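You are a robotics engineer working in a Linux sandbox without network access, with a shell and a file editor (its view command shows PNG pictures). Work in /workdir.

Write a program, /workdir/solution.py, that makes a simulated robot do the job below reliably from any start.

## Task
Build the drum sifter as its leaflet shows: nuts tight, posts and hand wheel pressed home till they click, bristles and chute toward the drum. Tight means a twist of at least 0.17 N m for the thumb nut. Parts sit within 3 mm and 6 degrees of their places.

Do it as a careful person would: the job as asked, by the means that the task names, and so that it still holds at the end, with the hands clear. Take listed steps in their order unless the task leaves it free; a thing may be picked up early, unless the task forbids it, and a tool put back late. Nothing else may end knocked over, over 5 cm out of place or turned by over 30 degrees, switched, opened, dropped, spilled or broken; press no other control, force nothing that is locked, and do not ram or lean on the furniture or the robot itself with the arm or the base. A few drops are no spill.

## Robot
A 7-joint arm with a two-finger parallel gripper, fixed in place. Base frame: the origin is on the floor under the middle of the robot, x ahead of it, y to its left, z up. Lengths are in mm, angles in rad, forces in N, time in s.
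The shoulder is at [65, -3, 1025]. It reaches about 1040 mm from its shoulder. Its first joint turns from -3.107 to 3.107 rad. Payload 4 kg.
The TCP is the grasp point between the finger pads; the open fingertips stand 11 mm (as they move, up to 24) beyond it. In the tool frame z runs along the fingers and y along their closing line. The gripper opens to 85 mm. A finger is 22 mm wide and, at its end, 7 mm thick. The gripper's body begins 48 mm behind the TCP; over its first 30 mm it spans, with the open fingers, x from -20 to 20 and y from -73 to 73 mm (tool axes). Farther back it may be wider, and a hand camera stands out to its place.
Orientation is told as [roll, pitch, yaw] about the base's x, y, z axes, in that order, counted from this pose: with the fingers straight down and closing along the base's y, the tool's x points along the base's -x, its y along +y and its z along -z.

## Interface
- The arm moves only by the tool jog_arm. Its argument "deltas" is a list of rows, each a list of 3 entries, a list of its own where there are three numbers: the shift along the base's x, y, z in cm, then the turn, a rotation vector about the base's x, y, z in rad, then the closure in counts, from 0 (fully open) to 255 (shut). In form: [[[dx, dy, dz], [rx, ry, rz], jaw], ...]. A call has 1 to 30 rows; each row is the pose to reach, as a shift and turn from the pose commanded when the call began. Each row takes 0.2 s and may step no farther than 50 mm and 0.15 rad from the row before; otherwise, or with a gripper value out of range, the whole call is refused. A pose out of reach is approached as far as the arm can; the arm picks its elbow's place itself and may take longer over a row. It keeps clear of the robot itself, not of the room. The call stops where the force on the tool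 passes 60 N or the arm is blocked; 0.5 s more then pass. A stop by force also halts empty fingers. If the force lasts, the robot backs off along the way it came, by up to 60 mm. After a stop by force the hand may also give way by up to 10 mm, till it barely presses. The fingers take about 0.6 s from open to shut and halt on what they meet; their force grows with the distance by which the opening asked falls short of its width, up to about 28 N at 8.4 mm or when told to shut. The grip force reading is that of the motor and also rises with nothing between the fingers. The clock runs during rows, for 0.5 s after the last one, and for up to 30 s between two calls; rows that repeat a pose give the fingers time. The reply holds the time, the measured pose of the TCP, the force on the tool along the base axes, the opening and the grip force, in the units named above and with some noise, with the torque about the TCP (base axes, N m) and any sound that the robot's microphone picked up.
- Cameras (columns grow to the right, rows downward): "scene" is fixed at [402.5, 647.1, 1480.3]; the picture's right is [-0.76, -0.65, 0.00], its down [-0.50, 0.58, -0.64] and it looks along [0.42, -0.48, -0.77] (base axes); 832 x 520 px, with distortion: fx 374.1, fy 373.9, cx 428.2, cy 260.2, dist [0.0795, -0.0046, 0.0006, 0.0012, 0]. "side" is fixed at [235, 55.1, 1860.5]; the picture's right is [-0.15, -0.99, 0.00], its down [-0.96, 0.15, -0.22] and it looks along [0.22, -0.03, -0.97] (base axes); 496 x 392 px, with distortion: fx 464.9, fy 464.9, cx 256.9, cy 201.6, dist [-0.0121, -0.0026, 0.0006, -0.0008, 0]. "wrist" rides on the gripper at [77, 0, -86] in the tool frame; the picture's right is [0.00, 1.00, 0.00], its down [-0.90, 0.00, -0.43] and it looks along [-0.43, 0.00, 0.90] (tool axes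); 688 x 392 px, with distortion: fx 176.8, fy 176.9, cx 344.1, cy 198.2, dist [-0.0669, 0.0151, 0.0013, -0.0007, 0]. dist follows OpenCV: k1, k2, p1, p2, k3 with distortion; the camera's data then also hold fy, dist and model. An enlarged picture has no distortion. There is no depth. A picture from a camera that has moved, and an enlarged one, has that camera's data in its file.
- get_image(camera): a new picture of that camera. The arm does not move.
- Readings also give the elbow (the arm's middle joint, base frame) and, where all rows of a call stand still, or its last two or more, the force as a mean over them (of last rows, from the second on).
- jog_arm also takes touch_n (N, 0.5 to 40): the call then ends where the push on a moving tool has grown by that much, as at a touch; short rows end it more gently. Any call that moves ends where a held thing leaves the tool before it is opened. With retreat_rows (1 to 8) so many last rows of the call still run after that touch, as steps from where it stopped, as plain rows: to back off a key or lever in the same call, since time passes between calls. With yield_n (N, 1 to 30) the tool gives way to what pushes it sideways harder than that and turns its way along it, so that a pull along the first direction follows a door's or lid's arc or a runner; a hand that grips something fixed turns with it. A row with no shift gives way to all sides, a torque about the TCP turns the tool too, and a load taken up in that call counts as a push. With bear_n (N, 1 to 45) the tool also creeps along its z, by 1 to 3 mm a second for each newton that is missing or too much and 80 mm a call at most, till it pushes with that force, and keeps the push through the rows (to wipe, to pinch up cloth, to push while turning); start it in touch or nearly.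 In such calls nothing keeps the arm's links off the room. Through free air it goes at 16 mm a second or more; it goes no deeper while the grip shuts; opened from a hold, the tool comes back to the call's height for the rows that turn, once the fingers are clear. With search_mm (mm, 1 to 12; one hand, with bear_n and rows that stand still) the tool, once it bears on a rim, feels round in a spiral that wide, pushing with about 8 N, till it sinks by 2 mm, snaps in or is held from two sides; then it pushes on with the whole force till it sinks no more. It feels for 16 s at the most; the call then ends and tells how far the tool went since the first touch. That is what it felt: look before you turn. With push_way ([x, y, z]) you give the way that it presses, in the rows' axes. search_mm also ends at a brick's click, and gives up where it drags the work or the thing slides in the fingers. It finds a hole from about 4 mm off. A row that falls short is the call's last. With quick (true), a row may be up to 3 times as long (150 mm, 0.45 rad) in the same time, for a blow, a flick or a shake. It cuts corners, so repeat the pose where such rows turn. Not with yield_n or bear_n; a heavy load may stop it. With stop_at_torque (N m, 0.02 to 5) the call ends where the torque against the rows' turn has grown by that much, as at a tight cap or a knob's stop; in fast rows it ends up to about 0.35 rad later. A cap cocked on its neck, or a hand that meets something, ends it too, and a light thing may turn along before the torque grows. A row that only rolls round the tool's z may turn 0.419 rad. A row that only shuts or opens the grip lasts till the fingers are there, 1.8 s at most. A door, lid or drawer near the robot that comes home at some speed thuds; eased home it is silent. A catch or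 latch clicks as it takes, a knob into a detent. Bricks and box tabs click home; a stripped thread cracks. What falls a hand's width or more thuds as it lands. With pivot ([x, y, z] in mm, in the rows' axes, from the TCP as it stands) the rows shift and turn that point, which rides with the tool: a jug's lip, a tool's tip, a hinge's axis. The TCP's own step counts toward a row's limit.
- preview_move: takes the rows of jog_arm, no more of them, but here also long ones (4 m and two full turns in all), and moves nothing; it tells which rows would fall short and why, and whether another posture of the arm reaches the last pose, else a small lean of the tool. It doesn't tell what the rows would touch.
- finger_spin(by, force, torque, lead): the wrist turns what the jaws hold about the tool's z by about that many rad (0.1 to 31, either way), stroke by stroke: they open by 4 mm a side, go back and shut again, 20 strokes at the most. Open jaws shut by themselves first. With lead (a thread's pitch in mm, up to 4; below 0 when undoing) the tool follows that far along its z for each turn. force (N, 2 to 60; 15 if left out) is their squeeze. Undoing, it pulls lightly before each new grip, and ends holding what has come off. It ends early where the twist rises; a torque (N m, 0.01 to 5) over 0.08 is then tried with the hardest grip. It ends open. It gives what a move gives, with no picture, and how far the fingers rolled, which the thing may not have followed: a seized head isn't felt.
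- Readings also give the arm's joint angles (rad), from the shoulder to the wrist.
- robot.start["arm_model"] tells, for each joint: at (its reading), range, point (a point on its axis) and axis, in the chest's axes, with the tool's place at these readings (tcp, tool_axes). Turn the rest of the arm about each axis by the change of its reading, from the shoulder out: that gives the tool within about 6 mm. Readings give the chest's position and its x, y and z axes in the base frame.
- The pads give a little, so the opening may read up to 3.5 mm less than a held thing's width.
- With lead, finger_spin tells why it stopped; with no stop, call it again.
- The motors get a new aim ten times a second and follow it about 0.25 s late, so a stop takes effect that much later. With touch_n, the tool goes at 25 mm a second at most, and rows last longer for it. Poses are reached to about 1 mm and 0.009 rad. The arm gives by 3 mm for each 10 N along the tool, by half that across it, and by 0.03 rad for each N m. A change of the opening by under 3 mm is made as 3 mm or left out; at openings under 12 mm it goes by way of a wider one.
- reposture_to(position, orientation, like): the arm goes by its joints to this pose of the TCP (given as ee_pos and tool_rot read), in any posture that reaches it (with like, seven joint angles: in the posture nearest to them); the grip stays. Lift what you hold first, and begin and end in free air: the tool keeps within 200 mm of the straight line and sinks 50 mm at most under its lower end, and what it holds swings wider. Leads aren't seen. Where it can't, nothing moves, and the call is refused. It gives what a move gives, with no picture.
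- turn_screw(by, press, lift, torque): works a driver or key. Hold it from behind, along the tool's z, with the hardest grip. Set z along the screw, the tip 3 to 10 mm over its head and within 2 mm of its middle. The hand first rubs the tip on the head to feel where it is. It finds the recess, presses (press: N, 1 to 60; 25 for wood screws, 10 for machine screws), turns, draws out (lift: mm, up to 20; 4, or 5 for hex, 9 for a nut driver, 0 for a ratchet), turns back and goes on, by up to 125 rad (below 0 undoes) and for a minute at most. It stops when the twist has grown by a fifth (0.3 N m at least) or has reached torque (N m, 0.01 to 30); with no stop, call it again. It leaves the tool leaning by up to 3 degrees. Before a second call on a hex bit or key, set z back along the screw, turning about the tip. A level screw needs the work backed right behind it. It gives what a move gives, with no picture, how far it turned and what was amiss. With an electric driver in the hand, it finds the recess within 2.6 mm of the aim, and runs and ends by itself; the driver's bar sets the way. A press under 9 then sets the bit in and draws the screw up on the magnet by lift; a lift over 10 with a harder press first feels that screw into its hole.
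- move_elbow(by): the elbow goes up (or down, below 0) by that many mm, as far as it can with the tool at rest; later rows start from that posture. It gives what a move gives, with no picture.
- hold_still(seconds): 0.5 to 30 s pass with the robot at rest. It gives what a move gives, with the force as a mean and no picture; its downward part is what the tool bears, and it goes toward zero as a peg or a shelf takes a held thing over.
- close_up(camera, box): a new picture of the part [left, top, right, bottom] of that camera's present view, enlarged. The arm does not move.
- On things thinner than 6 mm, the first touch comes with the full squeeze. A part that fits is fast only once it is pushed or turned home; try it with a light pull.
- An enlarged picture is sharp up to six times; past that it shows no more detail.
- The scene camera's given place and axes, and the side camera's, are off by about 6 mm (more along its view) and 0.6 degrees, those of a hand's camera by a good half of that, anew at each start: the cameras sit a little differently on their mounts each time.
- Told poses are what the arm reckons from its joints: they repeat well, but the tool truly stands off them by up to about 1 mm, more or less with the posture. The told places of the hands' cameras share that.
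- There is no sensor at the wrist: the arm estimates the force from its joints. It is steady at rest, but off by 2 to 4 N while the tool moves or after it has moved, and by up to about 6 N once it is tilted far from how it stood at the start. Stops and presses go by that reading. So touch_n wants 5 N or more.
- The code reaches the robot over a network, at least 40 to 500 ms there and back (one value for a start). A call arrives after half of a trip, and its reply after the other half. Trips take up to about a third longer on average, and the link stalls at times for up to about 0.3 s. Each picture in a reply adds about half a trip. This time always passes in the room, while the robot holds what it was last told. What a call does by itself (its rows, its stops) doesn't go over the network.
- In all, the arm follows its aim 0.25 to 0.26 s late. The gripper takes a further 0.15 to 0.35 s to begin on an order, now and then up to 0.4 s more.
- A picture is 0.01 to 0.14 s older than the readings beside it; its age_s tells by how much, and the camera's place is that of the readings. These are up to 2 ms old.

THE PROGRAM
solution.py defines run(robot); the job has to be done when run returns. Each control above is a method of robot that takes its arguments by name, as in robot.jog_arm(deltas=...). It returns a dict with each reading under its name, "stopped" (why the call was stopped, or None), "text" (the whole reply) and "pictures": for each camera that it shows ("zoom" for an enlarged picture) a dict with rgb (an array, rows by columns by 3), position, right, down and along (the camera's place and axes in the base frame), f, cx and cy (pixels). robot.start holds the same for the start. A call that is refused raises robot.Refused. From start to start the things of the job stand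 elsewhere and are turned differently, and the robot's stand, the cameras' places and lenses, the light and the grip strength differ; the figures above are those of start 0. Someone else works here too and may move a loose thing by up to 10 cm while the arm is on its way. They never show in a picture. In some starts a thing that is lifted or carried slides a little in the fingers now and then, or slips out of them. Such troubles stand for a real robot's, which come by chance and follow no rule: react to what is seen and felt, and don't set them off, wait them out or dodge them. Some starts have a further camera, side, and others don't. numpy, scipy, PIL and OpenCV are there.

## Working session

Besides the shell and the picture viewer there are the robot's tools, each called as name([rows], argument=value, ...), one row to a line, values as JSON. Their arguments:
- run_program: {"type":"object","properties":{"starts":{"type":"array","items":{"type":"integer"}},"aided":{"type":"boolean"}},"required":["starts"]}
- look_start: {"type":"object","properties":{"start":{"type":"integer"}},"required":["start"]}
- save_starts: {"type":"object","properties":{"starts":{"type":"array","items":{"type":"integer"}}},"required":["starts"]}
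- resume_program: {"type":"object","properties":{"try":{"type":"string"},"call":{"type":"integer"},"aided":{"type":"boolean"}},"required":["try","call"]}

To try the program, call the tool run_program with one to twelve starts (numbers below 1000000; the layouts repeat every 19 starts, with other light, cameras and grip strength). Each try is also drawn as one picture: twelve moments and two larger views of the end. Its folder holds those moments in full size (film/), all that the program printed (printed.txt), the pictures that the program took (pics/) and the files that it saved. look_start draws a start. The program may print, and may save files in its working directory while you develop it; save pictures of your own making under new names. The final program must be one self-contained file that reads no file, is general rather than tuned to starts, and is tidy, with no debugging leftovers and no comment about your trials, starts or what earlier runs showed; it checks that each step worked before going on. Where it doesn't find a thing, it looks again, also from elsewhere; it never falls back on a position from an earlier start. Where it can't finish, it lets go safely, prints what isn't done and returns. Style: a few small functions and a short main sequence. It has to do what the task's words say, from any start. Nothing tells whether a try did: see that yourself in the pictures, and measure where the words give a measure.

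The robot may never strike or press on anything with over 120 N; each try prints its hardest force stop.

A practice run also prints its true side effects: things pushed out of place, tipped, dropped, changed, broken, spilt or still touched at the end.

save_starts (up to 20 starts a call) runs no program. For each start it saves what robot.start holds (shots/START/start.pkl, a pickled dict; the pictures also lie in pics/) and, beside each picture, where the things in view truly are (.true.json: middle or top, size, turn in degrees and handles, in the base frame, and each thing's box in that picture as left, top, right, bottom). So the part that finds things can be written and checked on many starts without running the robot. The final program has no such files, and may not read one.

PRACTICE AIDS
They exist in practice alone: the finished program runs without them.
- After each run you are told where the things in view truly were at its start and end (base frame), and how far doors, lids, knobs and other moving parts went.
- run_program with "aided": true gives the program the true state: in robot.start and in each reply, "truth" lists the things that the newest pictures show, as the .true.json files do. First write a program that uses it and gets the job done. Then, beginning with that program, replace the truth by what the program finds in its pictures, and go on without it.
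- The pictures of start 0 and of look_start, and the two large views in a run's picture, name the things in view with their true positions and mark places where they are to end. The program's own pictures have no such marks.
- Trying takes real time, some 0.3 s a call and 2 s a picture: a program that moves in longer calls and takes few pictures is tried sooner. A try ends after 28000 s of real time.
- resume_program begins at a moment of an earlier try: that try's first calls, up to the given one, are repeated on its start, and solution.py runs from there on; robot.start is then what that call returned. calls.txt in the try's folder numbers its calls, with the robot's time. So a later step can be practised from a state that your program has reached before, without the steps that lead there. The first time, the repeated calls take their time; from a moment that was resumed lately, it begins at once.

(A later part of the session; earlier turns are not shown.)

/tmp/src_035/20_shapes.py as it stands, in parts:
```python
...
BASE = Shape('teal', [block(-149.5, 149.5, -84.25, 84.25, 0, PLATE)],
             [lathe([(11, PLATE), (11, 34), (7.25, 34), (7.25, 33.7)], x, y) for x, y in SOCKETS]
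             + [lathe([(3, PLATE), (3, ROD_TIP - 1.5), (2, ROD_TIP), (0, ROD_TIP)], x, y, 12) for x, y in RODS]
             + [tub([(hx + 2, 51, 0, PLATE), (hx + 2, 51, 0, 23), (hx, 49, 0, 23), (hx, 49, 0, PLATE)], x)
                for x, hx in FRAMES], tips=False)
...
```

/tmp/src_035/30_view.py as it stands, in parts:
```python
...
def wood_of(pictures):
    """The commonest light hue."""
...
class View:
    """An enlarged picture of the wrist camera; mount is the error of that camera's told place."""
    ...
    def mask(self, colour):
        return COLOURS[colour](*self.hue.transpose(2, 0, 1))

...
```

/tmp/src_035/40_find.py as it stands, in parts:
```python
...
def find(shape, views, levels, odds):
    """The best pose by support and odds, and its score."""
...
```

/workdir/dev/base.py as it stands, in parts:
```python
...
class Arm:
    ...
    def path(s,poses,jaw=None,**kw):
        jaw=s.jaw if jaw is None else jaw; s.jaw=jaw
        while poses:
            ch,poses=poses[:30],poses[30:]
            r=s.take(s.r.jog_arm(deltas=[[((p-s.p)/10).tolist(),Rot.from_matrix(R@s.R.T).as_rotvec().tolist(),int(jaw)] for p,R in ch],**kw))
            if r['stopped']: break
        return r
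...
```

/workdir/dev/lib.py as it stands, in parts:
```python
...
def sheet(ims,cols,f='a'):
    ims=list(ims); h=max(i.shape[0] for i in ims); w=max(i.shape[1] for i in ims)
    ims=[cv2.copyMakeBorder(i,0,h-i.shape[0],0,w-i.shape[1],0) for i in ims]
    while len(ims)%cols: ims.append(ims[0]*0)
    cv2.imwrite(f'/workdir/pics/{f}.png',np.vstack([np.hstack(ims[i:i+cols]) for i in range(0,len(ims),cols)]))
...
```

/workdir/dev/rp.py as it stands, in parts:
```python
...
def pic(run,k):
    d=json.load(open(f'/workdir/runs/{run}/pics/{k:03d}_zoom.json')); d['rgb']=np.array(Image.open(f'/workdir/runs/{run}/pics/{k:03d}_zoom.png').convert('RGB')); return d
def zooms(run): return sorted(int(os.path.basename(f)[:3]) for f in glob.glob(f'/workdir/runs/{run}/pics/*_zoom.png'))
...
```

run_program(starts=[301,305,300,306,314,315,316], aided=false)

```text
start 301: the program ran to its end; ended at 1838 s after 596 calls; force stops 0; side effects: none; picture: runs/036_start301/film.png
truly, at the start (base frame, mm): long catch pan middle [266.0, 362.0, 755.0], turned -111.0 degrees; short catch pan middle [344.0, 270.0, 755.0], turned -47.0 degrees; drum stand middle [218.0, 716.0, 799.0], turned -43.0 degrees; axle keeper middle [306.0, 620.0, 755.0], turned -135.0 degrees; drum stand middle [254.0, 681.0, 799.0], turned -43.0 degrees; axle keeper middle [215.0, 808.0, 746.0], turned 153.0 degrees; mesh drum middle [486.0, 124.0, 802.0], turned -142.0 degrees; drum brush middle [603.0, 221.0, 758.0], turned 145.0 degrees; feed hopper middle [110.0, 526.0, 787.0], turned 45.0 degrees; thumb nut middle [179.0, 575.0, 756.0], turned -109.0 degrees; thumb nut middle [39.0, 690.0, 747.0], turned -119.0 degrees; thumb nut middle [27.0, 512.0, 747.0], turned -84.0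 degrees; thumb nut middle [233.0, 597.0, 756.0], turned 139.0 degrees; hand wheel middle [707.0, 129.0, 752.0], turned 94.0 degrees; metal post middle [646.0, 356.0, 824.0], turned -45.0 degrees; metal post middle [681.0, 320.0, 824.0], turned -45.0 degrees
truly, at the end (base frame, mm): long catch pan middle [419.0, 464.0, 773.0], turned -45.0 degrees; short catch pan middle [494.0, 390.0, 773.0], turned 135.0 degrees; drum stand middle [360.0, 524.0, 808.0], turned -45.0 degrees; axle keeper middle [530.0, 355.0, 864.0], turned 135.0 degrees; drum stand middle [530.0, 353.0, 808.0], turned -45.0 degrees; axle keeper middle [360.0, 523.0, 864.0], turned 135.0 degrees; mesh drum middle [452.0, 431.0, 852.0], turned -135.0 degrees; drum brush middle [483.0, 477.0, 905.0], turned -45.0 degrees; feed hopper middle [369.0, 514.0, 907.0], turned -45.0 degrees; thumb nut middle [511.0, 335.0, 877.0], turned -126.0 degrees; thumb nut middle [341.0, 504.0, 877.0], turned -134.0 degrees; thumb nut middle [549.0, 373.0, 877.0], turned -106.0 degrees; thumb nut middle [379.0, 542.0, 877.0], turned 121.0 degrees; hand wheel middle [553.0, 330.0, 852.0], turned 45.0 degrees; metal post middle [450.0, 529.0, 833.0], turned -81.0 degrees; metal post middle [535.0, 444.0, 833.0], turned -76.0 degrees
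robot s 1838 real 1811

start 305: the program ran to its end; ended at 2146 s after 719 calls; force stops 0; side effects: none; picture: runs/036_start305/film.png
truly, at the start (base frame, mm): long catch pan middle [360.0, 275.0, 755.0], turned -90.0 degrees; short catch pan middle [371.0, 136.0, 755.0], turned -178.0 degrees; drum stand middle [555.0, 555.0, 799.0], turned -90.0 degrees; axle keeper middle [643.0, 657.0, 746.0], turned -109.0 degrees; drum stand middle [555.0, 505.0, 799.0], turned -90.0 degrees; axle keeper middle [535.0, 647.0, 746.0], turned 139.0 degrees; mesh drum middle [356.0, -77.0, 802.0], turned 180.0 degrees; drum brush middle [457.0, -55.0, 756.0], turned 92.0 degrees; feed hopper middle [330.0, 437.0, 787.0], turned 8.0 degrees; thumb nut middle [396.0, 383.0, 750.0], turned 157.0 degrees; thumb nut middle [423.0, 457.0, 756.0], turned 36.0 degrees; thumb nut middle [737.0, 504.0, 747.0], turned -140.0 degrees; thumb nut middle [486.0, 442.0, 756.0], turned -122.0 degrees; hand wheel middle [715.0, -75.0, 752.0], turned 180.0 degrees; metal post middle [608.0, -5.0, 824.0], turned -90.0 degrees; metal post middle [608.0, -55.0, 824.0], turned -90.0 degrees
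truly, at the end (base frame, mm): long catch pan middle [525.0, 245.0, 773.0], turned -94.0 degrees; short catch pan middle [519.0, 139.0, 773.0], turned -94.0 degrees; drum stand middle [533.0, 330.0, 808.0], turned -94.0 degrees; axle keeper middle [533.0, 330.0, 864.0], turned 86.0 degrees; drum stand middle [514.0, 90.0, 808.0], turned 85.0 degrees; axle keeper middle [514.0, 90.0, 864.0], turned 85.0 degrees; mesh drum middle [522.0, 199.0, 852.0], turned 176.0 degrees; drum brush middle [273.0, 20.0, 762.0], turned 92.0 degrees; feed hopper middle [330.0, 438.0, 787.0], turned 8.0 degrees; thumb nut middle [541.0, 88.0, 877.0], turned 40.0 degrees; thumb nut middle [506.0, 332.0, 877.0], turned 8.0 degrees; thumb nut middle [488.0, 92.0, 877.0], turned -98.0 degrees; thumb nut middle [560.0, 328.0, 877.0], turned -146.0 degrees; hand wheel middle [512.0, 57.0, 852.0], turned -4.0 degrees; metal post middle [499.0, 544.0, 756.0], turned 167.0 degrees; metal post middle [421.0, 34.0, 846.0], turned -115.0 degrees
Not done: the post and all after it.
robot s 2146 real 2122

start 300: the program ran to its end; ended at 2020 s after 691 calls; force stops 0; side effects: none; picture: runs/036_start300/film.png
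truly, at the start (base frame, mm): long catch pan middle [351.0, 151.0, 755.0], turned -171.0 degrees; short catch pan middle [339.0, 25.0, 755.0], turned -91.0 degrees; drum stand middle [532.0, 471.0, 799.0], turned -85.0 degrees; axle keeper middle [542.0, 371.0, 755.0], turned -85.0 degrees; drum stand middle [537.0, 421.0, 799.0], turned -85.0 degrees; axle keeper middle [651.0, 510.0, 746.0], turned -2.0 degrees; mesh drum middle [351.0, -174.0, 802.0], turned 179.0 degrees; drum brush middle [502.0, -156.0, 758.0], turned -90.0 degrees; feed hopper middle [337.0, 355.0, 787.0], turned 0.0 degrees; thumb nut middle [647.0, 345.0, 747.0], turned -161.0 degrees; thumb nut middle [742.0, 360.0, 747.0], turned -159.0 degrees; thumb nut middle [703.0, 424.0, 747.0], turned 141.0 degrees; thumb nut middle [340.0, 463.0, 747.0], turned -155.0 degrees; hand wheel middle [516.0, -301.0, 753.0], turned 164.0 degrees; metal post middle [608.0, -105.0, 824.0], turned -90.0 degrees; metal post middle [608.0, -155.0, 824.0], turned -90.0 degrees
truly, at the end (base frame, mm): long catch pan middle [524.0, 130.0, 773.0], turned 89.0 degrees; short catch pan middle [526.0, 25.0, 773.0], turned 90.0 degrees; drum stand middle [524.0, 215.0, 808.0], turned -90.0 degrees; axle keeper middle [525.0, -25.0, 864.0], turned -90.0 degrees; drum stand middle [525.0, -25.0, 808.0], turned -90.0 degrees; axle keeper middle [525.0, 216.0, 864.0], turned -90.0 degrees; mesh drum middle [525.0, 84.0, 852.0], turned -180.0 degrees; drum brush middle [579.0, 96.0, 904.0], turned -90.0 degrees; feed hopper middle [524.0, 202.0, 907.0], turned -90.0 degrees; thumb nut middle [552.0, 215.0, 877.0], turned 165.0 degrees; thumb nut middle [552.0, -25.0, 877.0], turned 134.0 degrees; thumb nut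 middle [498.0, -25.0, 877.0], turned 33.0 degrees; thumb nut middle [498.0, 215.0, 877.0], turned -162.0 degrees; hand wheel middle [525.0, -59.0, 852.0], turned 0.0 degrees; metal post middle [593.0, 35.0, 833.0], turned -153.0 degrees; metal post middle [585.0, 215.0, 833.0], turned -48.0 degrees
robot s 2020 real 2022

start 306: the program ran to its end; ended at 1927 s after 600 calls; force stops 0; side effects: none; picture: runs/036_start306/film.png
truly, at the start (base frame, mm): long catch pan middle [173.0, 364.0, 755.0], turned -148.0 degrees; short catch pan middle [298.0, 292.0, 755.0], turned -39.0 degrees; drum stand middle [141.0, 714.0, 799.0], turned -45.0 degrees; axle keeper middle [225.0, 809.0, 746.0], turned -109.0 degrees; drum stand middle [177.0, 679.0, 799.0], turned -45.0 degrees; axle keeper middle [327.0, 766.0, 746.0], turned 85.0 degrees; mesh drum middle [436.0, 102.0, 802.0], turned -144.0 degrees; drum brush middle [626.0, 161.0, 758.0], turned 162.0 degrees; feed hopper middle [67.0, 480.0, 787.0], turned 44.0 degrees; thumb nut middle [26.0, 725.0, 747.0], turned 150.0 degrees; thumb nut middle [120.0, 562.0, 756.0], turned 111.0 degrees; thumb nut middle [-30.0, 583.0, 747.0], turned 3.0 degrees; thumb nut middle [204.0, 252.0, 747.0], turned 165.0 degrees; hand wheel middle [738.0, 388.0, 752.0], turned 168.0 degrees; metal post middle [552.0, 338.0, 824.0], turned -43.0 degrees; metal post middle [589.0, 304.0, 824.0], turned -43.0 degrees
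truly, at the end (base frame, mm): long catch pan middle [351.0, 463.0, 773.0], turned 135.0 degrees; short catch pan middle [423.0, 389.0, 773.0], turned -45.0 degrees; drum stand middle [290.0, 524.0, 808.0], turned -45.0 degrees; axle keeper middle [290.0, 524.0, 864.0], turned -45.0 degrees; drum stand middle [459.0, 352.0, 808.0], turned -46.0 degrees; axle keeper middle [460.0, 353.0, 864.0], turned 135.0 degrees; mesh drum middle [382.0, 431.0, 852.0], turned -135.0 degrees; drum brush middle [413.0, 476.0, 905.0], turned -45.0 degrees; feed hopper middle [300.0, 514.0, 907.0], turned -45.0 degrees; thumb nut middle [440.0, 334.0, 877.0], turned 133.0 degrees; thumb nut middle [271.0, 504.0, 877.0], turned 94.0 degrees; thumb nut middle [309.0, 542.0, 877.0], turned -22.0 degrees; thumb nut middle [478.0, 372.0, 877.0], turned 145.0 degrees; hand wheel middle [482.0, 330.0, 852.0], turned 45.0 degrees; metal post middle [465.0, 443.0, 833.0], turned -124.0 degrees; metal post middle [333.0, 565.0, 833.0], turned -21.0 degrees
robot s 1927 real 1866

start 314: the program ran to its end; ended at 1920 s after 624 calls; force stops 0; side effects: none; picture: runs/036_start314/film.png
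truly, at the start (base frame, mm): long catch pan middle [414.0, 204.0, 755.0], turned -92.0 degrees; short catch pan middle [405.0, 95.0, 755.0], turned -90.0 degrees; drum stand middle [627.0, 494.0, 799.0], turned -92.0 degrees; axle keeper middle [493.0, 470.0, 755.0], turned -125.0 degrees; drum stand middle [625.0, 444.0, 799.0], turned -92.0 degrees; axle keeper middle [455.0, 573.0, 746.0], turned 67.0 degrees; mesh drum middle [380.0, -111.0, 802.0], turned -173.0 degrees; drum brush middle [530.0, -153.0, 758.0], turned 92.0 degrees; feed hopper middle [348.0, 441.0, 784.0], turned -155.0 degrees; thumb nut middle [693.0, 607.0, 747.0], turned -96.0 degrees; thumb nut middle [784.0, 390.0, 747.0], turned 106.0 degrees; thumb nut middle [330.0, 313.0, 747.0], turned -59.0 degrees; thumb nut middle [699.0, 231.0, 747.0], turned 14.0 degrees; hand wheel middle [776.0, -148.0, 752.0], turned -12.0 degrees; metal post middle [653.0, -97.0, 824.0], turned -99.0 degrees; metal post middle [645.0, -147.0, 824.0], turned -99.0 degrees
truly, at the end (base frame, mm): long catch pan middle [575.0, 181.0, 774.0], turned 92.0 degrees; short catch pan middle [576.0, 75.0, 773.0], turned 90.0 degrees; drum stand middle [575.0, 264.0, 808.0], turned -90.0 degrees; axle keeper middle [575.0, 24.0, 864.0], turned 90.0 degrees; drum stand middle [575.0, 25.0, 808.0], turned -90.0 degrees; axle keeper middle [575.0, 265.0, 864.0], turned 90.0 degrees; mesh drum middle [576.0, 133.0, 852.0], turned -180.0 degrees; drum brush middle [629.0, 144.0, 905.0], turned -90.0 degrees; feed hopper middle [575.0, 252.0, 907.0], turned -90.0 degrees; thumb nut middle [602.0, 265.0, 877.0], turned 129.0 degrees; thumb nut middle [548.0, 25.0, 877.0], turned 55.0 degrees; thumb nut middle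 [602.0, 25.0, 877.0], turned -77.0 degrees; thumb nut middle [548.0, 265.0, 877.0], turned 1.0 degrees; hand wheel middle [576.0, -10.0, 852.0], turned -180.0 degrees; metal post middle [643.0, 205.0, 833.0], turned 177.0 degrees; metal post middle [643.0, 85.0, 833.0], turned -57.0 degrees
robot s 1920 real 1875

start 315: the program ran to its end; ended at 197 s after 159 calls; force stops 0; side effects: none; picture: runs/036_start315/film.png
truly, at the start (base frame, mm): long catch pan middle [387.0, 159.0, 755.0], turned 3.0 degrees; short catch pan middle [402.0, -3.0, 755.0], turned -80.0 degrees; drum stand middle [605.0, 405.0, 799.0], turned -90.0 degrees; axle keeper middle [563.0, 512.0, 746.0], turned -70.0 degrees; drum stand middle [605.0, 355.0, 799.0], turned -90.0 degrees; axle keeper middle [756.0, 380.0, 746.0], turned 114.0 degrees; mesh drum middle [390.0, -231.0, 802.0], turned 172.0 degrees; drum brush middle [544.0, -203.0, 758.0], turned -90.0 degrees; feed hopper middle [387.0, 305.0, 787.0], turned 0.0 degrees; thumb nut middle [384.0, 449.0, 747.0], turned 159.0 degrees; thumb nut middle [448.0, 322.0, 747.0], turned 114.0 degrees; thumb nut middle [320.0, 277.0, 747.0], turned -35.0 degrees; thumb nut middle [477.0, 444.0, 751.0], turned 7.0 degrees; hand wheel middle [760.0, -364.0, 752.0], turned -48.0 degrees; metal post middle [650.0, -152.0, 824.0], turned -90.0 degrees; metal post middle [650.0, -202.0, 824.0], turned -90.0 degrees
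truly, at the end (base frame, mm): long catch pan middle [387.0, 159.0, 755.0], turned 3.0 degrees; short catch pan middle [402.0, -3.0, 755.0], turned -80.0 degrees; drum stand middle [605.0, 405.0, 799.0], turned -90.0 degrees; axle keeper middle [563.0, 512.0, 746.0], turned -70.0 degrees; drum stand middle [605.0, 355.0, 799.0], turned -90.0 degrees; axle keeper middle [756.0, 380.0, 746.0], turned 114.0 degrees; mesh drum middle [390.0, -231.0, 802.0], turned 172.0 degrees; drum brush middle [544.0, -203.0, 758.0], turned -90.0 degrees; feed hopper middle [387.0, 305.0, 787.0], turned 0.0 degrees; thumb nut middle [384.0, 449.0, 747.0], turned 159.0 degrees; thumb nut middle [448.0, 322.0, 747.0], turned 114.0 degrees; thumb nut middle [320.0, 277.0, 747.0], turned -35.0 degrees; thumb nut middle [477.0, 444.0, 751.0], turned 7.0 degrees; hand wheel middle [760.0, -364.0, 752.0], turned -48.0 degrees; metal post middle [650.0, -152.0, 824.0], turned -90.0 degrees; metal post middle [650.0, -202.0, 824.0], turned -90.0 degrees
Not done: the base was not found.

start 316: the program ran to its end; ended at 2069 s after 666 calls; force stops 0; side effects: none; picture: runs/036_start316/film.png
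truly, at the start (base frame, mm): long catch pan middle [350.0, 228.0, 755.0], turned -11.0 degrees; short catch pan middle [346.0, 91.0, 755.0], turned -105.0 degrees; drum stand middle [541.0, 519.0, 799.0], turned -85.0 degrees; axle keeper middle [588.0, 354.0, 755.0], turned 83.0 degrees; drum stand middle [546.0, 469.0, 799.0], turned -85.0 degrees; axle keeper middle [446.0, 383.0, 755.0], turned 74.0 degrees; mesh drum middle [341.0, -132.0, 802.0], turned -172.0 degrees; drum brush middle [483.0, -100.0, 758.0], turned -91.0 degrees; feed hopper middle [332.0, 444.0, 787.0], turned -8.0 degrees; thumb nut middle [722.0, 429.0, 747.0], turned -152.0 degrees; thumb nut middle [508.0, 588.0, 747.0], turned 6.0 degrees; thumb nut middle [665.0, 381.0, 747.0], turned -77.0 degrees; thumb nut middle [395.0, 611.0, 747.0], turned -164.0 degrees; hand wheel middle [464.0, -261.0, 752.0], turned 175.0 degrees; metal post middle [590.0, -52.0, 824.0], turned -91.0 degrees; metal post middle [589.0, -102.0, 824.0], turned -91.0 degrees
truly, at the end (base frame, mm): long catch pan middle [525.0, 181.0, 773.0], turned -90.0 degrees; short catch pan middle [525.0, 76.0, 773.0], turned -90.0 degrees; drum stand middle [524.0, 265.0, 808.0], turned -89.0 degrees; axle keeper middle [525.0, 265.0, 864.0], turned 90.0 degrees; drum stand middle [524.0, 25.0, 808.0], turned -90.0 degrees; axle keeper middle [524.0, 25.0, 864.0], turned 90.0 degrees; mesh drum middle [525.0, 133.0, 852.0], turned -180.0 degrees; drum brush middle [579.0, 145.0, 905.0], turned -90.0 degrees; feed hopper middle [525.0, 252.0, 907.0], turned -90.0 degrees; thumb nut middle [552.0, 25.0, 877.0], turned -84.0 degrees; thumb nut middle [498.0, 25.0, 877.0], turned -1.0 degrees; thumb nut middle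 [498.0, 265.0, 877.0], turned -102.0 degrees; thumb nut middle [552.0, 265.0, 877.0], turned 169.0 degrees; hand wheel middle [525.0, -10.0, 852.0], turned -180.0 degrees; metal post middle [593.0, 85.0, 833.0], turned -154.0 degrees; metal post middle [593.0, 205.0, 833.0], turned 11.0 degrees
robot s 2069 real 1872
```

```bash
cd /workdir && cat sm.sh; ./sm.sh 036_start305 | tail -60 | cut -c1-260; echo; grep -v "^ *[0-9]*   \." runs/036_start315/log.txt | cut -c1-200 | head -30
```

```text
#!/bin/bash
# sm.sh RUN... : one line per part
for r in "$@"; do echo "== $r $(grep -h ' real ' /workdir/runs/$r/log.txt | tail -1) | $(tr '\n' ' ' < /workdir/runs/$r/printed.txt | cut -c1-300)"; python3 - $r <<'P'
import sys,re
out=[];cur=''
for l in open(f'/workdir/runs/{sys.argv[1]}/log.txt'):
    w=l.split(); t=w[0]
    if 'PART' in l: out.append(cur); cur='%s %s:'%(t,l.split('PART ')[1].split(' <')[0].replace(' pan',''))
    elif w[1]=='short': cur+=' s%.0f'%float(w[2])
    elif w[1]=='offset':
        a,s,g=map(float,w[-3:]); cur+=' [%.1f %.1f %.2f]'%(a,s,g) if a<15 else ' @'
    elif w[1]=='LOST': cur+=' LOST'
    elif w[1]=='plan' and float(w[2])>25: cur+=' p%.0f'%float(w[2])
    elif w[1]=='goal' and float(w[2])>25: cur+=' g%.0f'%float(w[2])
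    elif w[1]=='hold':
        v=[float(x) for x in re.search('<(.*)>',l)[1].replace('|','').split()]; a=sum(x*x for x in v[:3])**.5; b=sum(x*x for x in v[3:])**.5
        if a>3 or b>.04: cur+=' H%.0f/%.0f'%(a,b*57)
    elif w[1]=='truth': cur+=' T'+re.sub(r"[\[\]\(\)',]|\.0",'',l.split('truth ')[1].strip())
    elif w[1]=='found':
        m=re.search(r'found (\D+?) (\S+) \[([^\]]*)\]',l); sc=max(map(float,m[3].split(',')))
        if m[2]=='hover' and sc<.33: cur+=' hov%.2f'%sc
        elif m[2]=='track' and sc<.3: cur+=' trk'
        elif m[2]=='260': cur+=' wide%.2f'%sc
        elif m[2]=='None' and sc<.3: cur+=' %s%.2f'%(m[1],sc)
        elif m[2][0].isdigit() and sc<.37: cur+=' low%.2f'%sc
    elif w[1]=='.':
        if 'heard' in l: cur+=' '+re.search(r'heard: (\w+)',l)[1]
        if 'feel' in w[2]: cur+=' feel'
        if 'rolled' in l: cur+=' r%.0f'%float(re.search(r'rolled: (\S+)',l)[1])+('!' if 'twist' in l else '?' if 'stopped' in l else '')
        if w[2] in('align/present','fit_in/present'): cur+=' pres'
        if w[2].endswith('straighten'): cur+=' UNWIND'
        if 'park/advance' in w[2]: cur+=' PARK'
        if 'limit' in l or 'blocked' in l: cur+=' FORCE@'+t
        if 'out of reach' in l and 'elbow' not in w[2] and cur.count('oor')<3: cur+=' oor@'+t
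        if w[2].endswith('pick') and 'TOUCH' in l: cur+=' picktouch@'+t
print(' | '.join(out+[cur]))
P
done
== 036_start305  2146 real 2122 cpu 283 MB 502 | Not done: the post and all after it. robot s 2146 real 2122 
 | 113 long: @ s-1 [1.2 -0.5 0.00] | 187 short: @ s0 [0.7 -0.6 0.00] | 237 stand: @ s0 [0.8 0.2 0.00] | 305 stand: @ s124 feel s21 feel s-1 [2.3 -0.2 0.01] | 390 drum: @ s2 [0.4 0.3 0.01] | 438 keeper: @ p29 s10 feel s0 [0.7 0.0 0.00] | 493 keeper: @ p1010 p10
```

View /workdir/runs/036_start315/film.png

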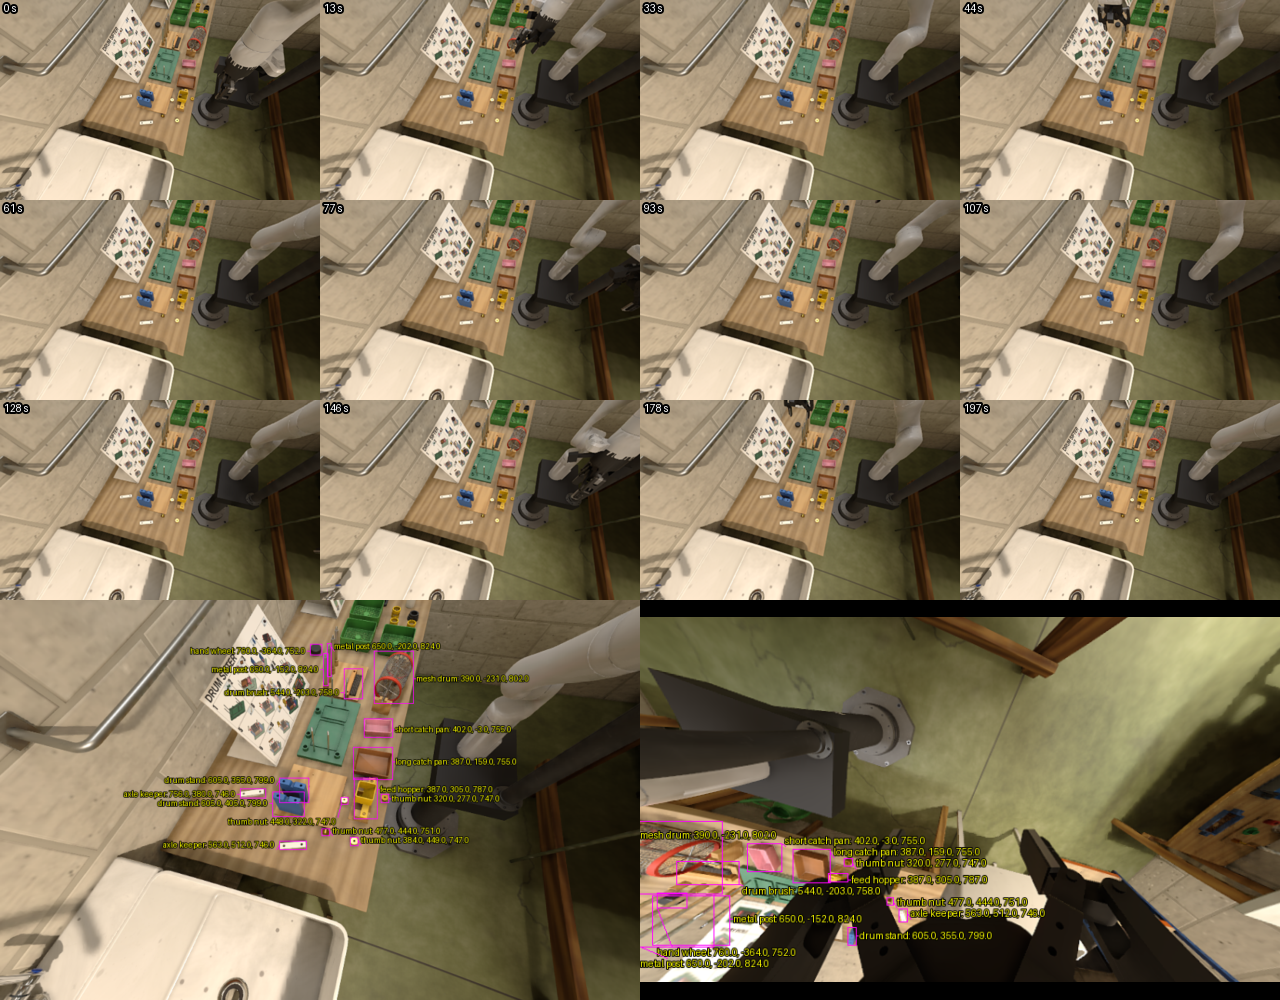

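View /workdir/runs/036_start305/film.png

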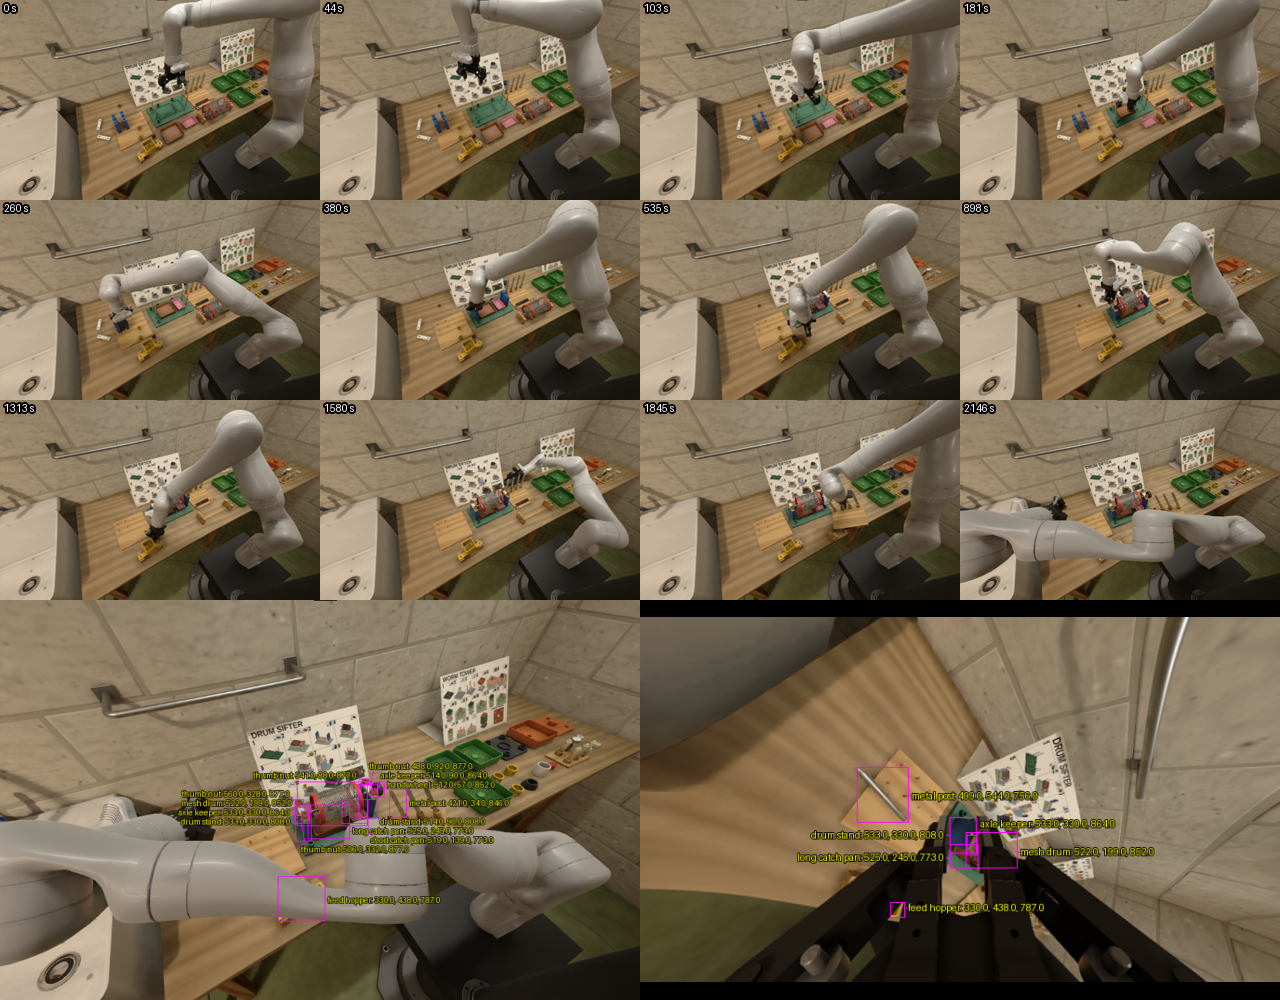

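```bash
cd /workdir && ./sm.sh 036_start305 | tail -1 | fold -w 220; cat lg.sh; ./lg.sh 036_start305 1780 1880 | cut -c1-250; ls runs/036_start315; head -20 runs/036_start315/log.txt | cut -c1-200
```

```text
 | 113 long: @ s-1 [1.2 -0.5 0.00] | 187 short: @ s0 [0.7 -0.6 0.00] | 237 stand: @ s0 [0.8 0.2 0.00] | 305 stand: @ s124 feel s21 feel s-1 [2.3 -0.2 0.01] | 390 drum: @ s2 [0.4 0.3 0.01] | 438 keeper: @ p29 s10 feel s0 
[0.7 0.0 0.00] | 493 keeper: @ p1010 p105 PARK s4 @ s0 [0.8 0.1 0.00] | 592 nut: @ s6 r17 r16 r6! | 806 nut: @ s6 r16 r16 r6! | 1025 nut: @ p1060 p25 PARK s4 @ s12 feel s6 r18 r16 r4! | 1291 nut: @ p1060 p33 PARK s4 @ s6
 r15 r16 r7! | 1553 wheel: @ snap s-1 | 1608 post: @ LOST @ picktouch@1678 low0.28 wide0.54 @ picktouch@1721 @ picktouch@1741 @ picktouch@1760 @ picktouch@1779 @ p32 picktouch@1798 @ p38 picktouch@1817 @ p39 picktouch@18
36 @ p37 picktouch@1855 @ p38 picktouch@1874 @ p41 trk low0.16 wide0.17 low0.16 trk s17 feel s17 feel s17 pres trk low0.18 wide0.16 low0.11 LOST low0.31 wide0.37 @ p1050 p279 g256 PARK s2 @ p198 g66 LOST
#!/bin/bash
# lg.sh run from to [grep -v pattern]
awk -v a=$2 -v b=$3 '$1>=a && $1<=b' /workdir/runs/$1/log.txt | grep -v "${4:-circle/travel\| real \|pick/grip\|pick/travel\|base track\| change \|release\|<module>\|fit_in/align}" | sed 's/\.0\b//g; s/0\.000/0/g; s/, /,/g' | cut -c1-${5:-190}
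 1784   . _dropping/travel [378,75.4,948.8] F [2.4,-2,0.4] w 26.1 q [-0.2,-0,1.2,-0.2] 
 1788   . _dropping/travel [371.2,68.6,945.3] F [1.3,-4.9,1] w 26.1 q [-0.3,0.7,1.3,-0.2] 
 1788 found post 115 [0.29,0.44,0] <419.2 44.4 762.1 | -0.615 -0.537 -2.726> moved [0.1,0.1,-0.2] pics [138,139]
 1788 offset post 276 -8.18 0.575
 1788 plan 31.9 skew 0 w 14 gc 4 lean [21.6,15] q [[-0.3,1.1,0.3,1.7],[-0.2,0.8,0.7,1.4]]
 1793   . _dropping/travel [463.1,105.9,957.4] F [2.8,-4.2,1.7] w 26.1 q [-0.2,0.4,1.4,-0.3] 
 1793 found post hover [0.7] <419.3 44.3 762.2 | -0.614 -0.537 -2.723> moved [0,-0,0.2] pics [140]
 1796   . handle/pick [461.6,106.1,896.4] F [3.5,-3.1,2.1] w 26.1 q [-0.2,0.4,1.2,-0.3] 
 1798   . handle/pick [461.7,103,890] F [3.5,-3.1,2.7] w 26.1 q [-0.2,0.4,1.2,-0.3] stopped in row 4 TOUCH
 1803   . _dropping/travel [377.3,75.7,949.1] F [3,-3.2,0.9] w 26.1 q [-0.2,-0,1.2,-0.2] 
 1807   . _dropping/travel [371.3,68.4,945.5] F [1.9,-5,1.8] w 26.1 q [-0.3,0.7,1.3,-0.2] 
 1807 found post 115 [0.24,0.47,0] <419 44 761.9 | -0.618 -0.535 -2.714> moved [-0.2,-0.3,-0.4] pics [141,142]
 1807 offset post 276 -8.42 0.578
 1807 plan 38.2 skew 0 w 14 gc 2 lean [21.7,15] q [[-0.3,1.1,0.2,1.7],[-0.3,0.9,1.1,1.4]]
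 1813   . _dropping/travel [462.1,103.2,949.2] F [1.9,-1.5,1.7] w 26.1 q [-0.2,0.4,1.4,-0.3] 
 1813 found post hover [0.71] <419.1 44 762.2 | -0.381 0.438 0.316> moved [-0.1,0.1,0.2] pics [143]
 1816   . handle/pick [461.2,103.7,889.8] F [1,-3,4.2] w 26.1 q [-0.2,0.4,1.2,-0.3] 
 1817   . handle/pick [461.4,103.6,889.8] F [1.5,-3.2,2.4] w 26.1 q [-0.2,0.4,1.2,-0.3] stopped in row 3 TOUCH
 1822   . _dropping/travel [376.9,75.9,948.7] F [2.8,-1.2,2.4] w 26.1 q [-0.2,0,1.2,-0.2] 
 1826   . _dropping/travel [370.8,68.4,945.3] F [0.5,-2.9,1.4] w 26.1 q [-0.3,0.7,1.3,-0.3] 
 1826 found post 115 [0.35,0.46,0] <419 44 762.1 | -0.377 0.443 0.327> moved [0.2,-0,-0.1] pics [144,145]
 1826 offset post 276 -8.24 0.579
 1826 plan 39 skew 0 w 14 gc 4 lean [21.5,15] q [[-0.3,1.1,0.2,1.7],[-0.2,0.8,0.7,1.4]]
 1832   . _dropping/travel [462.9,105.8,956.2] F [2.6,-3,1.3] w 26.1 q [-0.2,0.4,1.4,-0.3] 
 1832 found post hover [0.69] <418.9 44 762.4 | -0.620 -0.529 -2.697> moved [-0.2,0.1,0.2] pics [146]
 1835   . handle/pick [461.8,106.1,897] F [1.5,-2.2,1.1] w 26.1 q [-0.2,0.4,1.2,-0.3] 
 1836   . handle/pick [461.5,103.2,890.3] F [1.5,-3,3.1] w 26.1 q [-0.2,0.4,1.2,-0.3] stopped in row 4 TOUCH
 1841   . _dropping/travel [377.2,75.8,949.1] F [2.5,-3.2,1.4] w 26.1 q [-0.2,0,1.2,-0.2] 
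 1845   . _dropping/travel [370.9,68.6,945.3] F [3.1,-4.5,3.4] w 26.1 q [-0.3,0.7,1.3,-0.3] 
 1845 found post 115 [0.32,0.49,0] <419.2 44.1 762 | -0.619 -0.525 -2.691> moved [0.3,-0,-0.3] pics [147,148]
 1845 offset post 276 -8.29 0.578
 1845 plan 37 skew 0 w 14 gc 4 lean [21.4,15] q [[-0.3,1.1,0.2,1.7],[-0.2,0.8,0.7,1.4]]
 1851   . _dropping/travel [463.1,105.6,956.9] F [0.8,-3.6,1] w 26.1 q [-0.2,0.4,1.4,-0.2] 
 1851 found post hover [0.72] <419.2 44.1 762.2 | -0.619 -0.525 -2.690> moved [-0,0.1,0.2] pics [149]
 1854   . handle/pick [462.1,105.6,896.9] F [2.1,-2.4,4] w 26.1 q [-0.2,0.4,1.2,-0.3] 
 1855   . handle/pick [461.5,103.4,890.3] F [1,-3.2,2.9] w 26.1 q [-0.2,0.4,1.2,-0.3] stopped in row 4 TOUCH
 1860   . _dropping/travel [377.5,75.8,948.6] F [3.3,-1.4,-0.3] w 26.1 q [-0.2,0,1.2,-0.2] 
 1864   . _dropping/travel [371.7,68.6,945.4] F [0.5,-3.2,1.4] w 26.1 q [-0.3,0.7,1.3,-0.3] 
 1864 found post 115 [0.2,0.5,0] <419 43.8 762 | -0.621 -0.525 -2.689> moved [-0.1,-0.2,-0.3] pics [150,151]
 1864 offset post 276 -8.41 0.579
 1864 plan 38 skew 0 w 14 gc 4 lean [21.4,15] q [[-0.3,1.1,0.2,1.7],[-0.2,0.8,0.7,1.4]]
 1870   . _dropping/travel [462.8,105.7,957] F [2.9,-3,2.1] w 26.1 q [-0.2,0.4,1.4,-0.2] 
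 1870 found post hover [0.71] <419 43.7 762.2 | -0.376 0.444 0.339> moved [-0.1,-0,0.2] pics [152]
 1873   . handle/pick [462.4,105.7,896.8] F [2.1,-3,3.5] w 26.1 q [-0.2,0.4,1.2,-0.3] 
 1874   . handle/pick [461.3,103,890.1] F [1.6,-2,4.5] w 26.1 q [-0.2,0.4,1.2,-0.3] stopped in row 4 TOUCH
 1880   . _dropping/travel [376.6,75.4,949.7] F [3.6,-2.4,0.5] w 26.1 q [-0.2,0,1.2,-0.2] 
calls.txt
film
film.png
log.txt
pics
printed.txt
solution.py
    0   . <module>/__init__ [270.5, 372.4, 1087.4] F [0.0, 0.0, 0.0] w 85.1 q [-0.0, 0.0, 1.5, 2.1] 
    1   . survey/sweep [270.3, 372.0, 1065.4] F [0.4, 0.8, -0.7] w 85.1 q [-0.0, 0.0, 1.4, 2.1] 
    7   . survey/sweep [6.5, 335.7, 1065.2] F [-0.1, 1.7, -1.5] w 85.1 q [-0.2, -0.0, 1.0, -1.5] 
    9   . survey/sweep [137.1, 331.6, 1064.3] F [-1.6, -0.3, 0.5] w 85.1 q [-0.0, -0.0, 1.0, -1.5] 
   11   . survey/sweep [255.0, 278.4, 1065.1] F [-1.0, 1.2, 1.6] w 85.1 q [0.2, 0.0, 1.0, -1.6] 
   13   . survey/sweep [344.6, 185.2, 1065.2] F [0.4, 1.8, 0.2] w 85.1 q [0.4, 0.1, 1.0, -1.6] 
   15   . survey/sweep [393.4, 64.6, 1064.9] F [0.4, 2.0, 2.5] w 85.1 q [0.5, 0.1, 1.0, -1.7] 
   17   . straighten/raise_elbow [393.3, 65.2, 1064.8] F [0.5, 2.1, 2.5] w 85.1 q [0.5, 0.1, 1.0, -1.7] out of reach, approached as far as the arm can: row 1
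   18   . survey/sweep [394.0, -64.9, 1064.9] F [1.2, 0.6, 1.6] w 85.1 q [0.7, 0.2, 1.0, -1.8] 
   20   . straighten/raise_elbow [394.0, -64.8, 1064.9] F [1.3, 0.5, 1.3] w 85.1 q [0.7, 0.2, 1.0, -1.8] out of reach, approached as far as the arm can: row 1
   21   . survey/sweep [345.5, -185.2, 1064.7] F [1.0, 1.2, 0.4] w 85.1 q [0.8, 0.3, 1.0, -1.9] 
   23   . straighten/raise_elbow [345.6, -185.2, 1064.7] F [0.7, 0.4, 0.4] w 85.1 q [0.7, 0.2, 1.0, -1.8] out of reach, approached as far as the arm can: row 1
   25   . survey/sweep [254.6, -278.5, 1065.3] F [0.2, 1.5, 1.1] w 85.1 q [0.8, 0.3, 1.0, -1.9] 
   27   . straighten/raise_elbow [254.6, -278.6, 1065.2] F [0.5, 0.5, 0.3] w 85.1 q [0.6, 0.1, 1.0, -1.7] out of reach, approached as far as the arm can: row 1
   33   . survey/sweep [381.0, -458.6, 1065.4] F [1.4, 1.5, 0.4] w 85.1 q [0.3, -0.2, 1.6, 1.7] 
   35   . survey/sweep [463.6, -388.9, 1065.0] F [0.7, 1.0, 0.7] w 85.1 q [0.3, -0.2, 1.6, 1.7] 
   36   . survey/sweep [529.4, -304.9, 1064.7] F [-0.7, 0.3, 0.0] w 85.1 q [0.2, -0.1, 1.6, 1.7] 
   38   . survey/sweep [579.4, -209.7, 1065.0] F [0.4, -0.2, 0.9] w 85.1 q [0.2, -0.1, 1.6, 1.6] 
   40   . survey/sweep [609.5, -107.6, 1064.6] F [0.8, 0.5, 1.8] w 85.1 q [0.1, -0.1, 1.6, 1.6] 
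   42   . survey/sweep [620.7, 0.3, 1065.3] F [-1.2, 0.3, -0.1] w 85.1 q [0.1, -0.0, 1.6, 1.6] 
```

```bash
cd /workdir && cat > dev/p5.py <<'E'
from rp import *
run='036_start315'
ks=zooms(run); print(len(ks)); P=[pic(run,k) for k in ks[:24]]
w=wood_of(P); print(w)
ims=[]
for p in P:
    v=View(p,np.eye(4),w); im=v.rgb[:,:,::-1].copy(); im[v.mask('teal')]=(255,0,255); ims.append(cv2.resize(im,(250,142),interpolation=cv2.INTER_AREA))
sheet(ims,6)
views=[View(p,np.eye(4),w) for p in P]
base,score=find(BASE,views,np.arange(690,800,10),lambda poses:poses[:,2,2]>0); print(base,score)
E
cd dev; python3 p5.py
```

```text
72
[0.    0.004 5.567]
[[  0.477  -0.879  -0.    691.237]
 [  0.879   0.477   0.    456.905]
 [ -0.     -0.      1.    681.127]
 [  0.      0.      0.      1.   ]] 0.029965714096143774
```

View /workdir/pics/a.png

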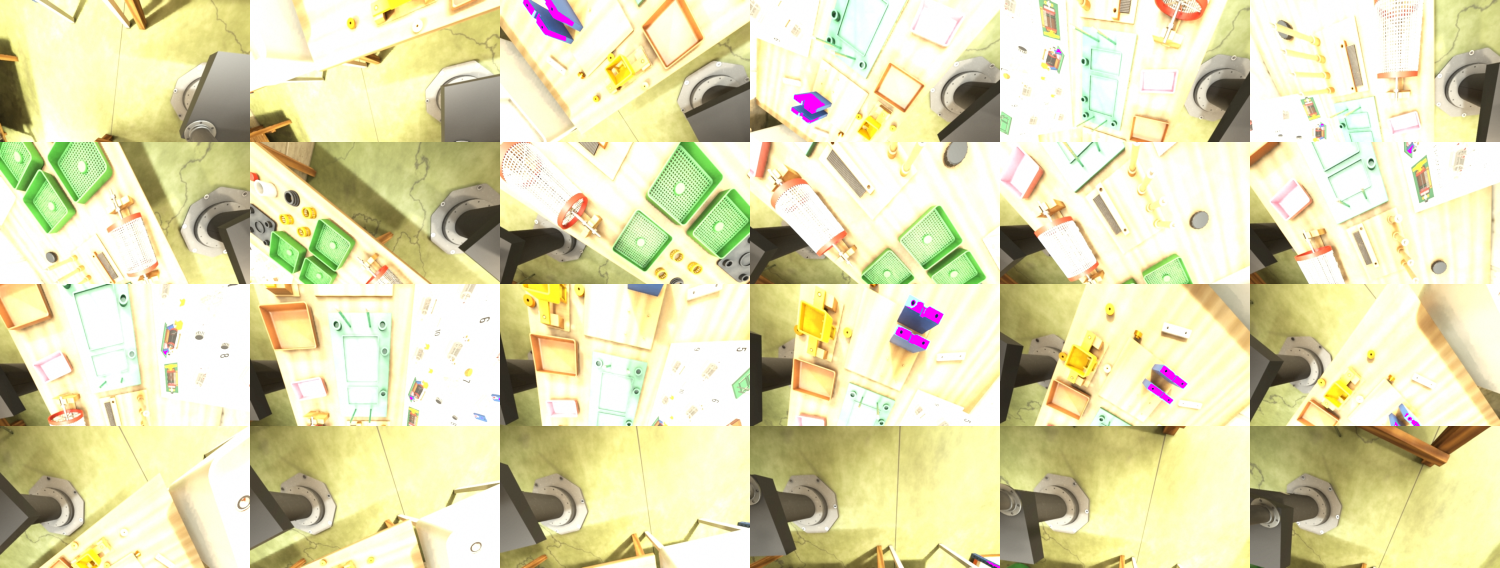

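```bash
cd /workdir && cat > dev/p6.py <<'E'
from rp import *
rows=[]; seen=set()
for d in sorted(glob.glob('/workdir/runs/0[12345]*_start*')):
    run=os.path.basename(d); s=int(run.split('start')[1])
    if s in seen or not os.path.exists(d+'/pics/000_wrist.png'): continue
    ks=zooms(run)
    if len(ks)<24: continue
    seen.add(s)
    P=[pic(run,k) for k in ks[2:18:2]]; w=wood_of(P); im=np.array(Image.open(d+'/pics/000_wrist.png').convert('RGB'))
    rows.append((round(float(np.exp(w[2])-8)),s,s%19,w[:2].round(2).tolist(),round(im.mean()),round(np.median(im)),round(float(np.mean([(p['rgb'].max(2)>252).mean() for p in P])),2),round(float((im.max(2)>252).mean()),2),round(pic(run,ks[0])['rgb'].mean())))
rows.sort(); print(len(rows))
for r in rows[:5]+rows[-22:]: print(r)
print([r for r in rows if r[2]==11])
ims=[cv2.resize(cv2.imread(f'/workdir/runs/036_start315/pics/000_{c}.png'),(600,342)) for c in ('wrist','scene')]
ks=zooms('036_start315')
ims+=[cv2.resize(cv2.imread(f'/workdir/runs/036_start315/pics/{ks[k]:03d}_zoom.png'),(600,342)) for k in (13,61)]
sheet(ims,2)
E
cd dev; python3 p6.py; ls ../runs/036_start315/pics | head -5;  ls ../runs/036_start315/film
```

```text
91
(73, 135, 2, [0.20999999344348907, 0.30000001192092896], 70, 69, 0.0, 0.0, 57)
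(87, 115, 1, [0.18000000715255737, 0.3400000035762787], 74, 74, 0.0, 0.0, 59)
(101, 43, 5, [0.20999999344348907, 0.3199999928474426], 89, 88, 0.0, 0.01, 73)
(102, 304, 0, [0.2199999988079071, 0.27000001072883606], 82, 81, 0.0, 0.0, 66)
(103, 203, 13, [0.17000000178813934, 0.30000001192092896], 86, 88, 0.0, 0.0, 64)
(138, 108, 13, [0.20000000298023224, 0.3199999928474426], 103, 104, 0.04, 0.0, 84)
(139, 14, 14, [0.20999999344348907, 0.28999999165534973], 104, 104, 0.05, 0.02, 90)
(139, 60, 3, [0.17000000178813934, 0.27000001072883606], 102, 104, 0.04, 0.0, 77)
(140, 4, 4, [0.17000000178813934, 0.28999999165534973], 97, 95, 0.04, 0.03, 71)
(140, 23, 4, [0.20000000298023224, 0.3100000023841858], 100, 99, 0.05, 0.0, 76)
(140, 30, 11, [0.1899999976158142, 0.28999999165534973], 106, 105, 0.04, 0.02, 93)
(140, 35, 16, [0.20999999344348907, 0.30000001192092896], 102, 98, 0.02, 0.0, 102)
(141, 66, 9, [0.1599999964237213, 0.25999999046325684], 107, 109, 0.02, 0.0, 90)
(143, 29, 10, [0.2199999988079071, 0.28999999165534973], 90, 86, 0.04, 0.0, 67)
(145, 113, 18, [0.20000000298023224, 0.27000001072883606], 100, 93, 0.03, 0.0, 103)
(145, 207, 17, [0.1899999976158142, 0.25999999046325684], 110, 111, 0.0, 0.03, 82)
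(146, 122, 8, [0.20999999344348907, 0.30000001192092896], 109, 110, 0.08, 0.0, 87)
(147, 3, 3, [0.1899999976158142, 0.3100000023841858], 95, 96, 0.07, 0.0, 88)
(147, 42, 4, [0.18000000715255737, 0.3199999928474426], 122, 120, 0.06, 0.07, 84)
(148, 41, 3, [0.10999999940395355, 0.23999999463558197], 111, 114, 0.01, 0.01, 93)
(150, 39, 1, [0.20000000298023224, 0.25999999046325684], 122, 124, 0.04, 0.06, 112)
(151, 57, 0, [0.18000000715255737, 0.2800000011920929], 121, 121, 0.06, 0.07, 88)
(153, 5, 5, [0.20000000298023224, 0.27000001072883606], 117, 121, 0.1, 0.03, 87)
(155, 314, 10, [0.18000000715255737, 0.27000001072883606], 127, 129, 0.08, 0.09, 101)
(157, 36, 17, [0.1899999976158142, 0.30000001192092896], 107, 108, 0.09, 0.03, 84)
(176, 111, 16, [0.20999999344348907, 0.30000001192092896], 118, 110, 0.08, 0.14, 115)
(254, 315, 11, [0.0, 0.0], 204, 253, 0.69, 0.65, 198)
[(104, 125, 11, [0.15000000596046448, 0.23999999463558197], 89, 90, 0.0, 0.0, 63), (127, 49, 11, [0.20999999344348907, 0.28999999165534973], 93, 92, 0.01, 0.0, 78), (127, 68, 11, [0.14000000059604645, 0.2199999988079071], 93, 96, 0.0, 0.0, 79), (140, 30, 11, [0.1899999976158142, 0.28999999165534973], 106, 105, 0.04, 0.02, 93), (254, 315, 11, [0.0, 0.0], 204, 253, 0.69, 0.65, 198)]
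000_scene.json
000_scene.png
000_side.json
000_side.png
000_wrist.json
00_0s.png
01_13s.png
02_33s.png
03_44s.png
04_61s.png
05_77s.png
06_93s.png
07_107s.png
08_128s.png
09_146s.png
10_178s.png
11_197s.png
```

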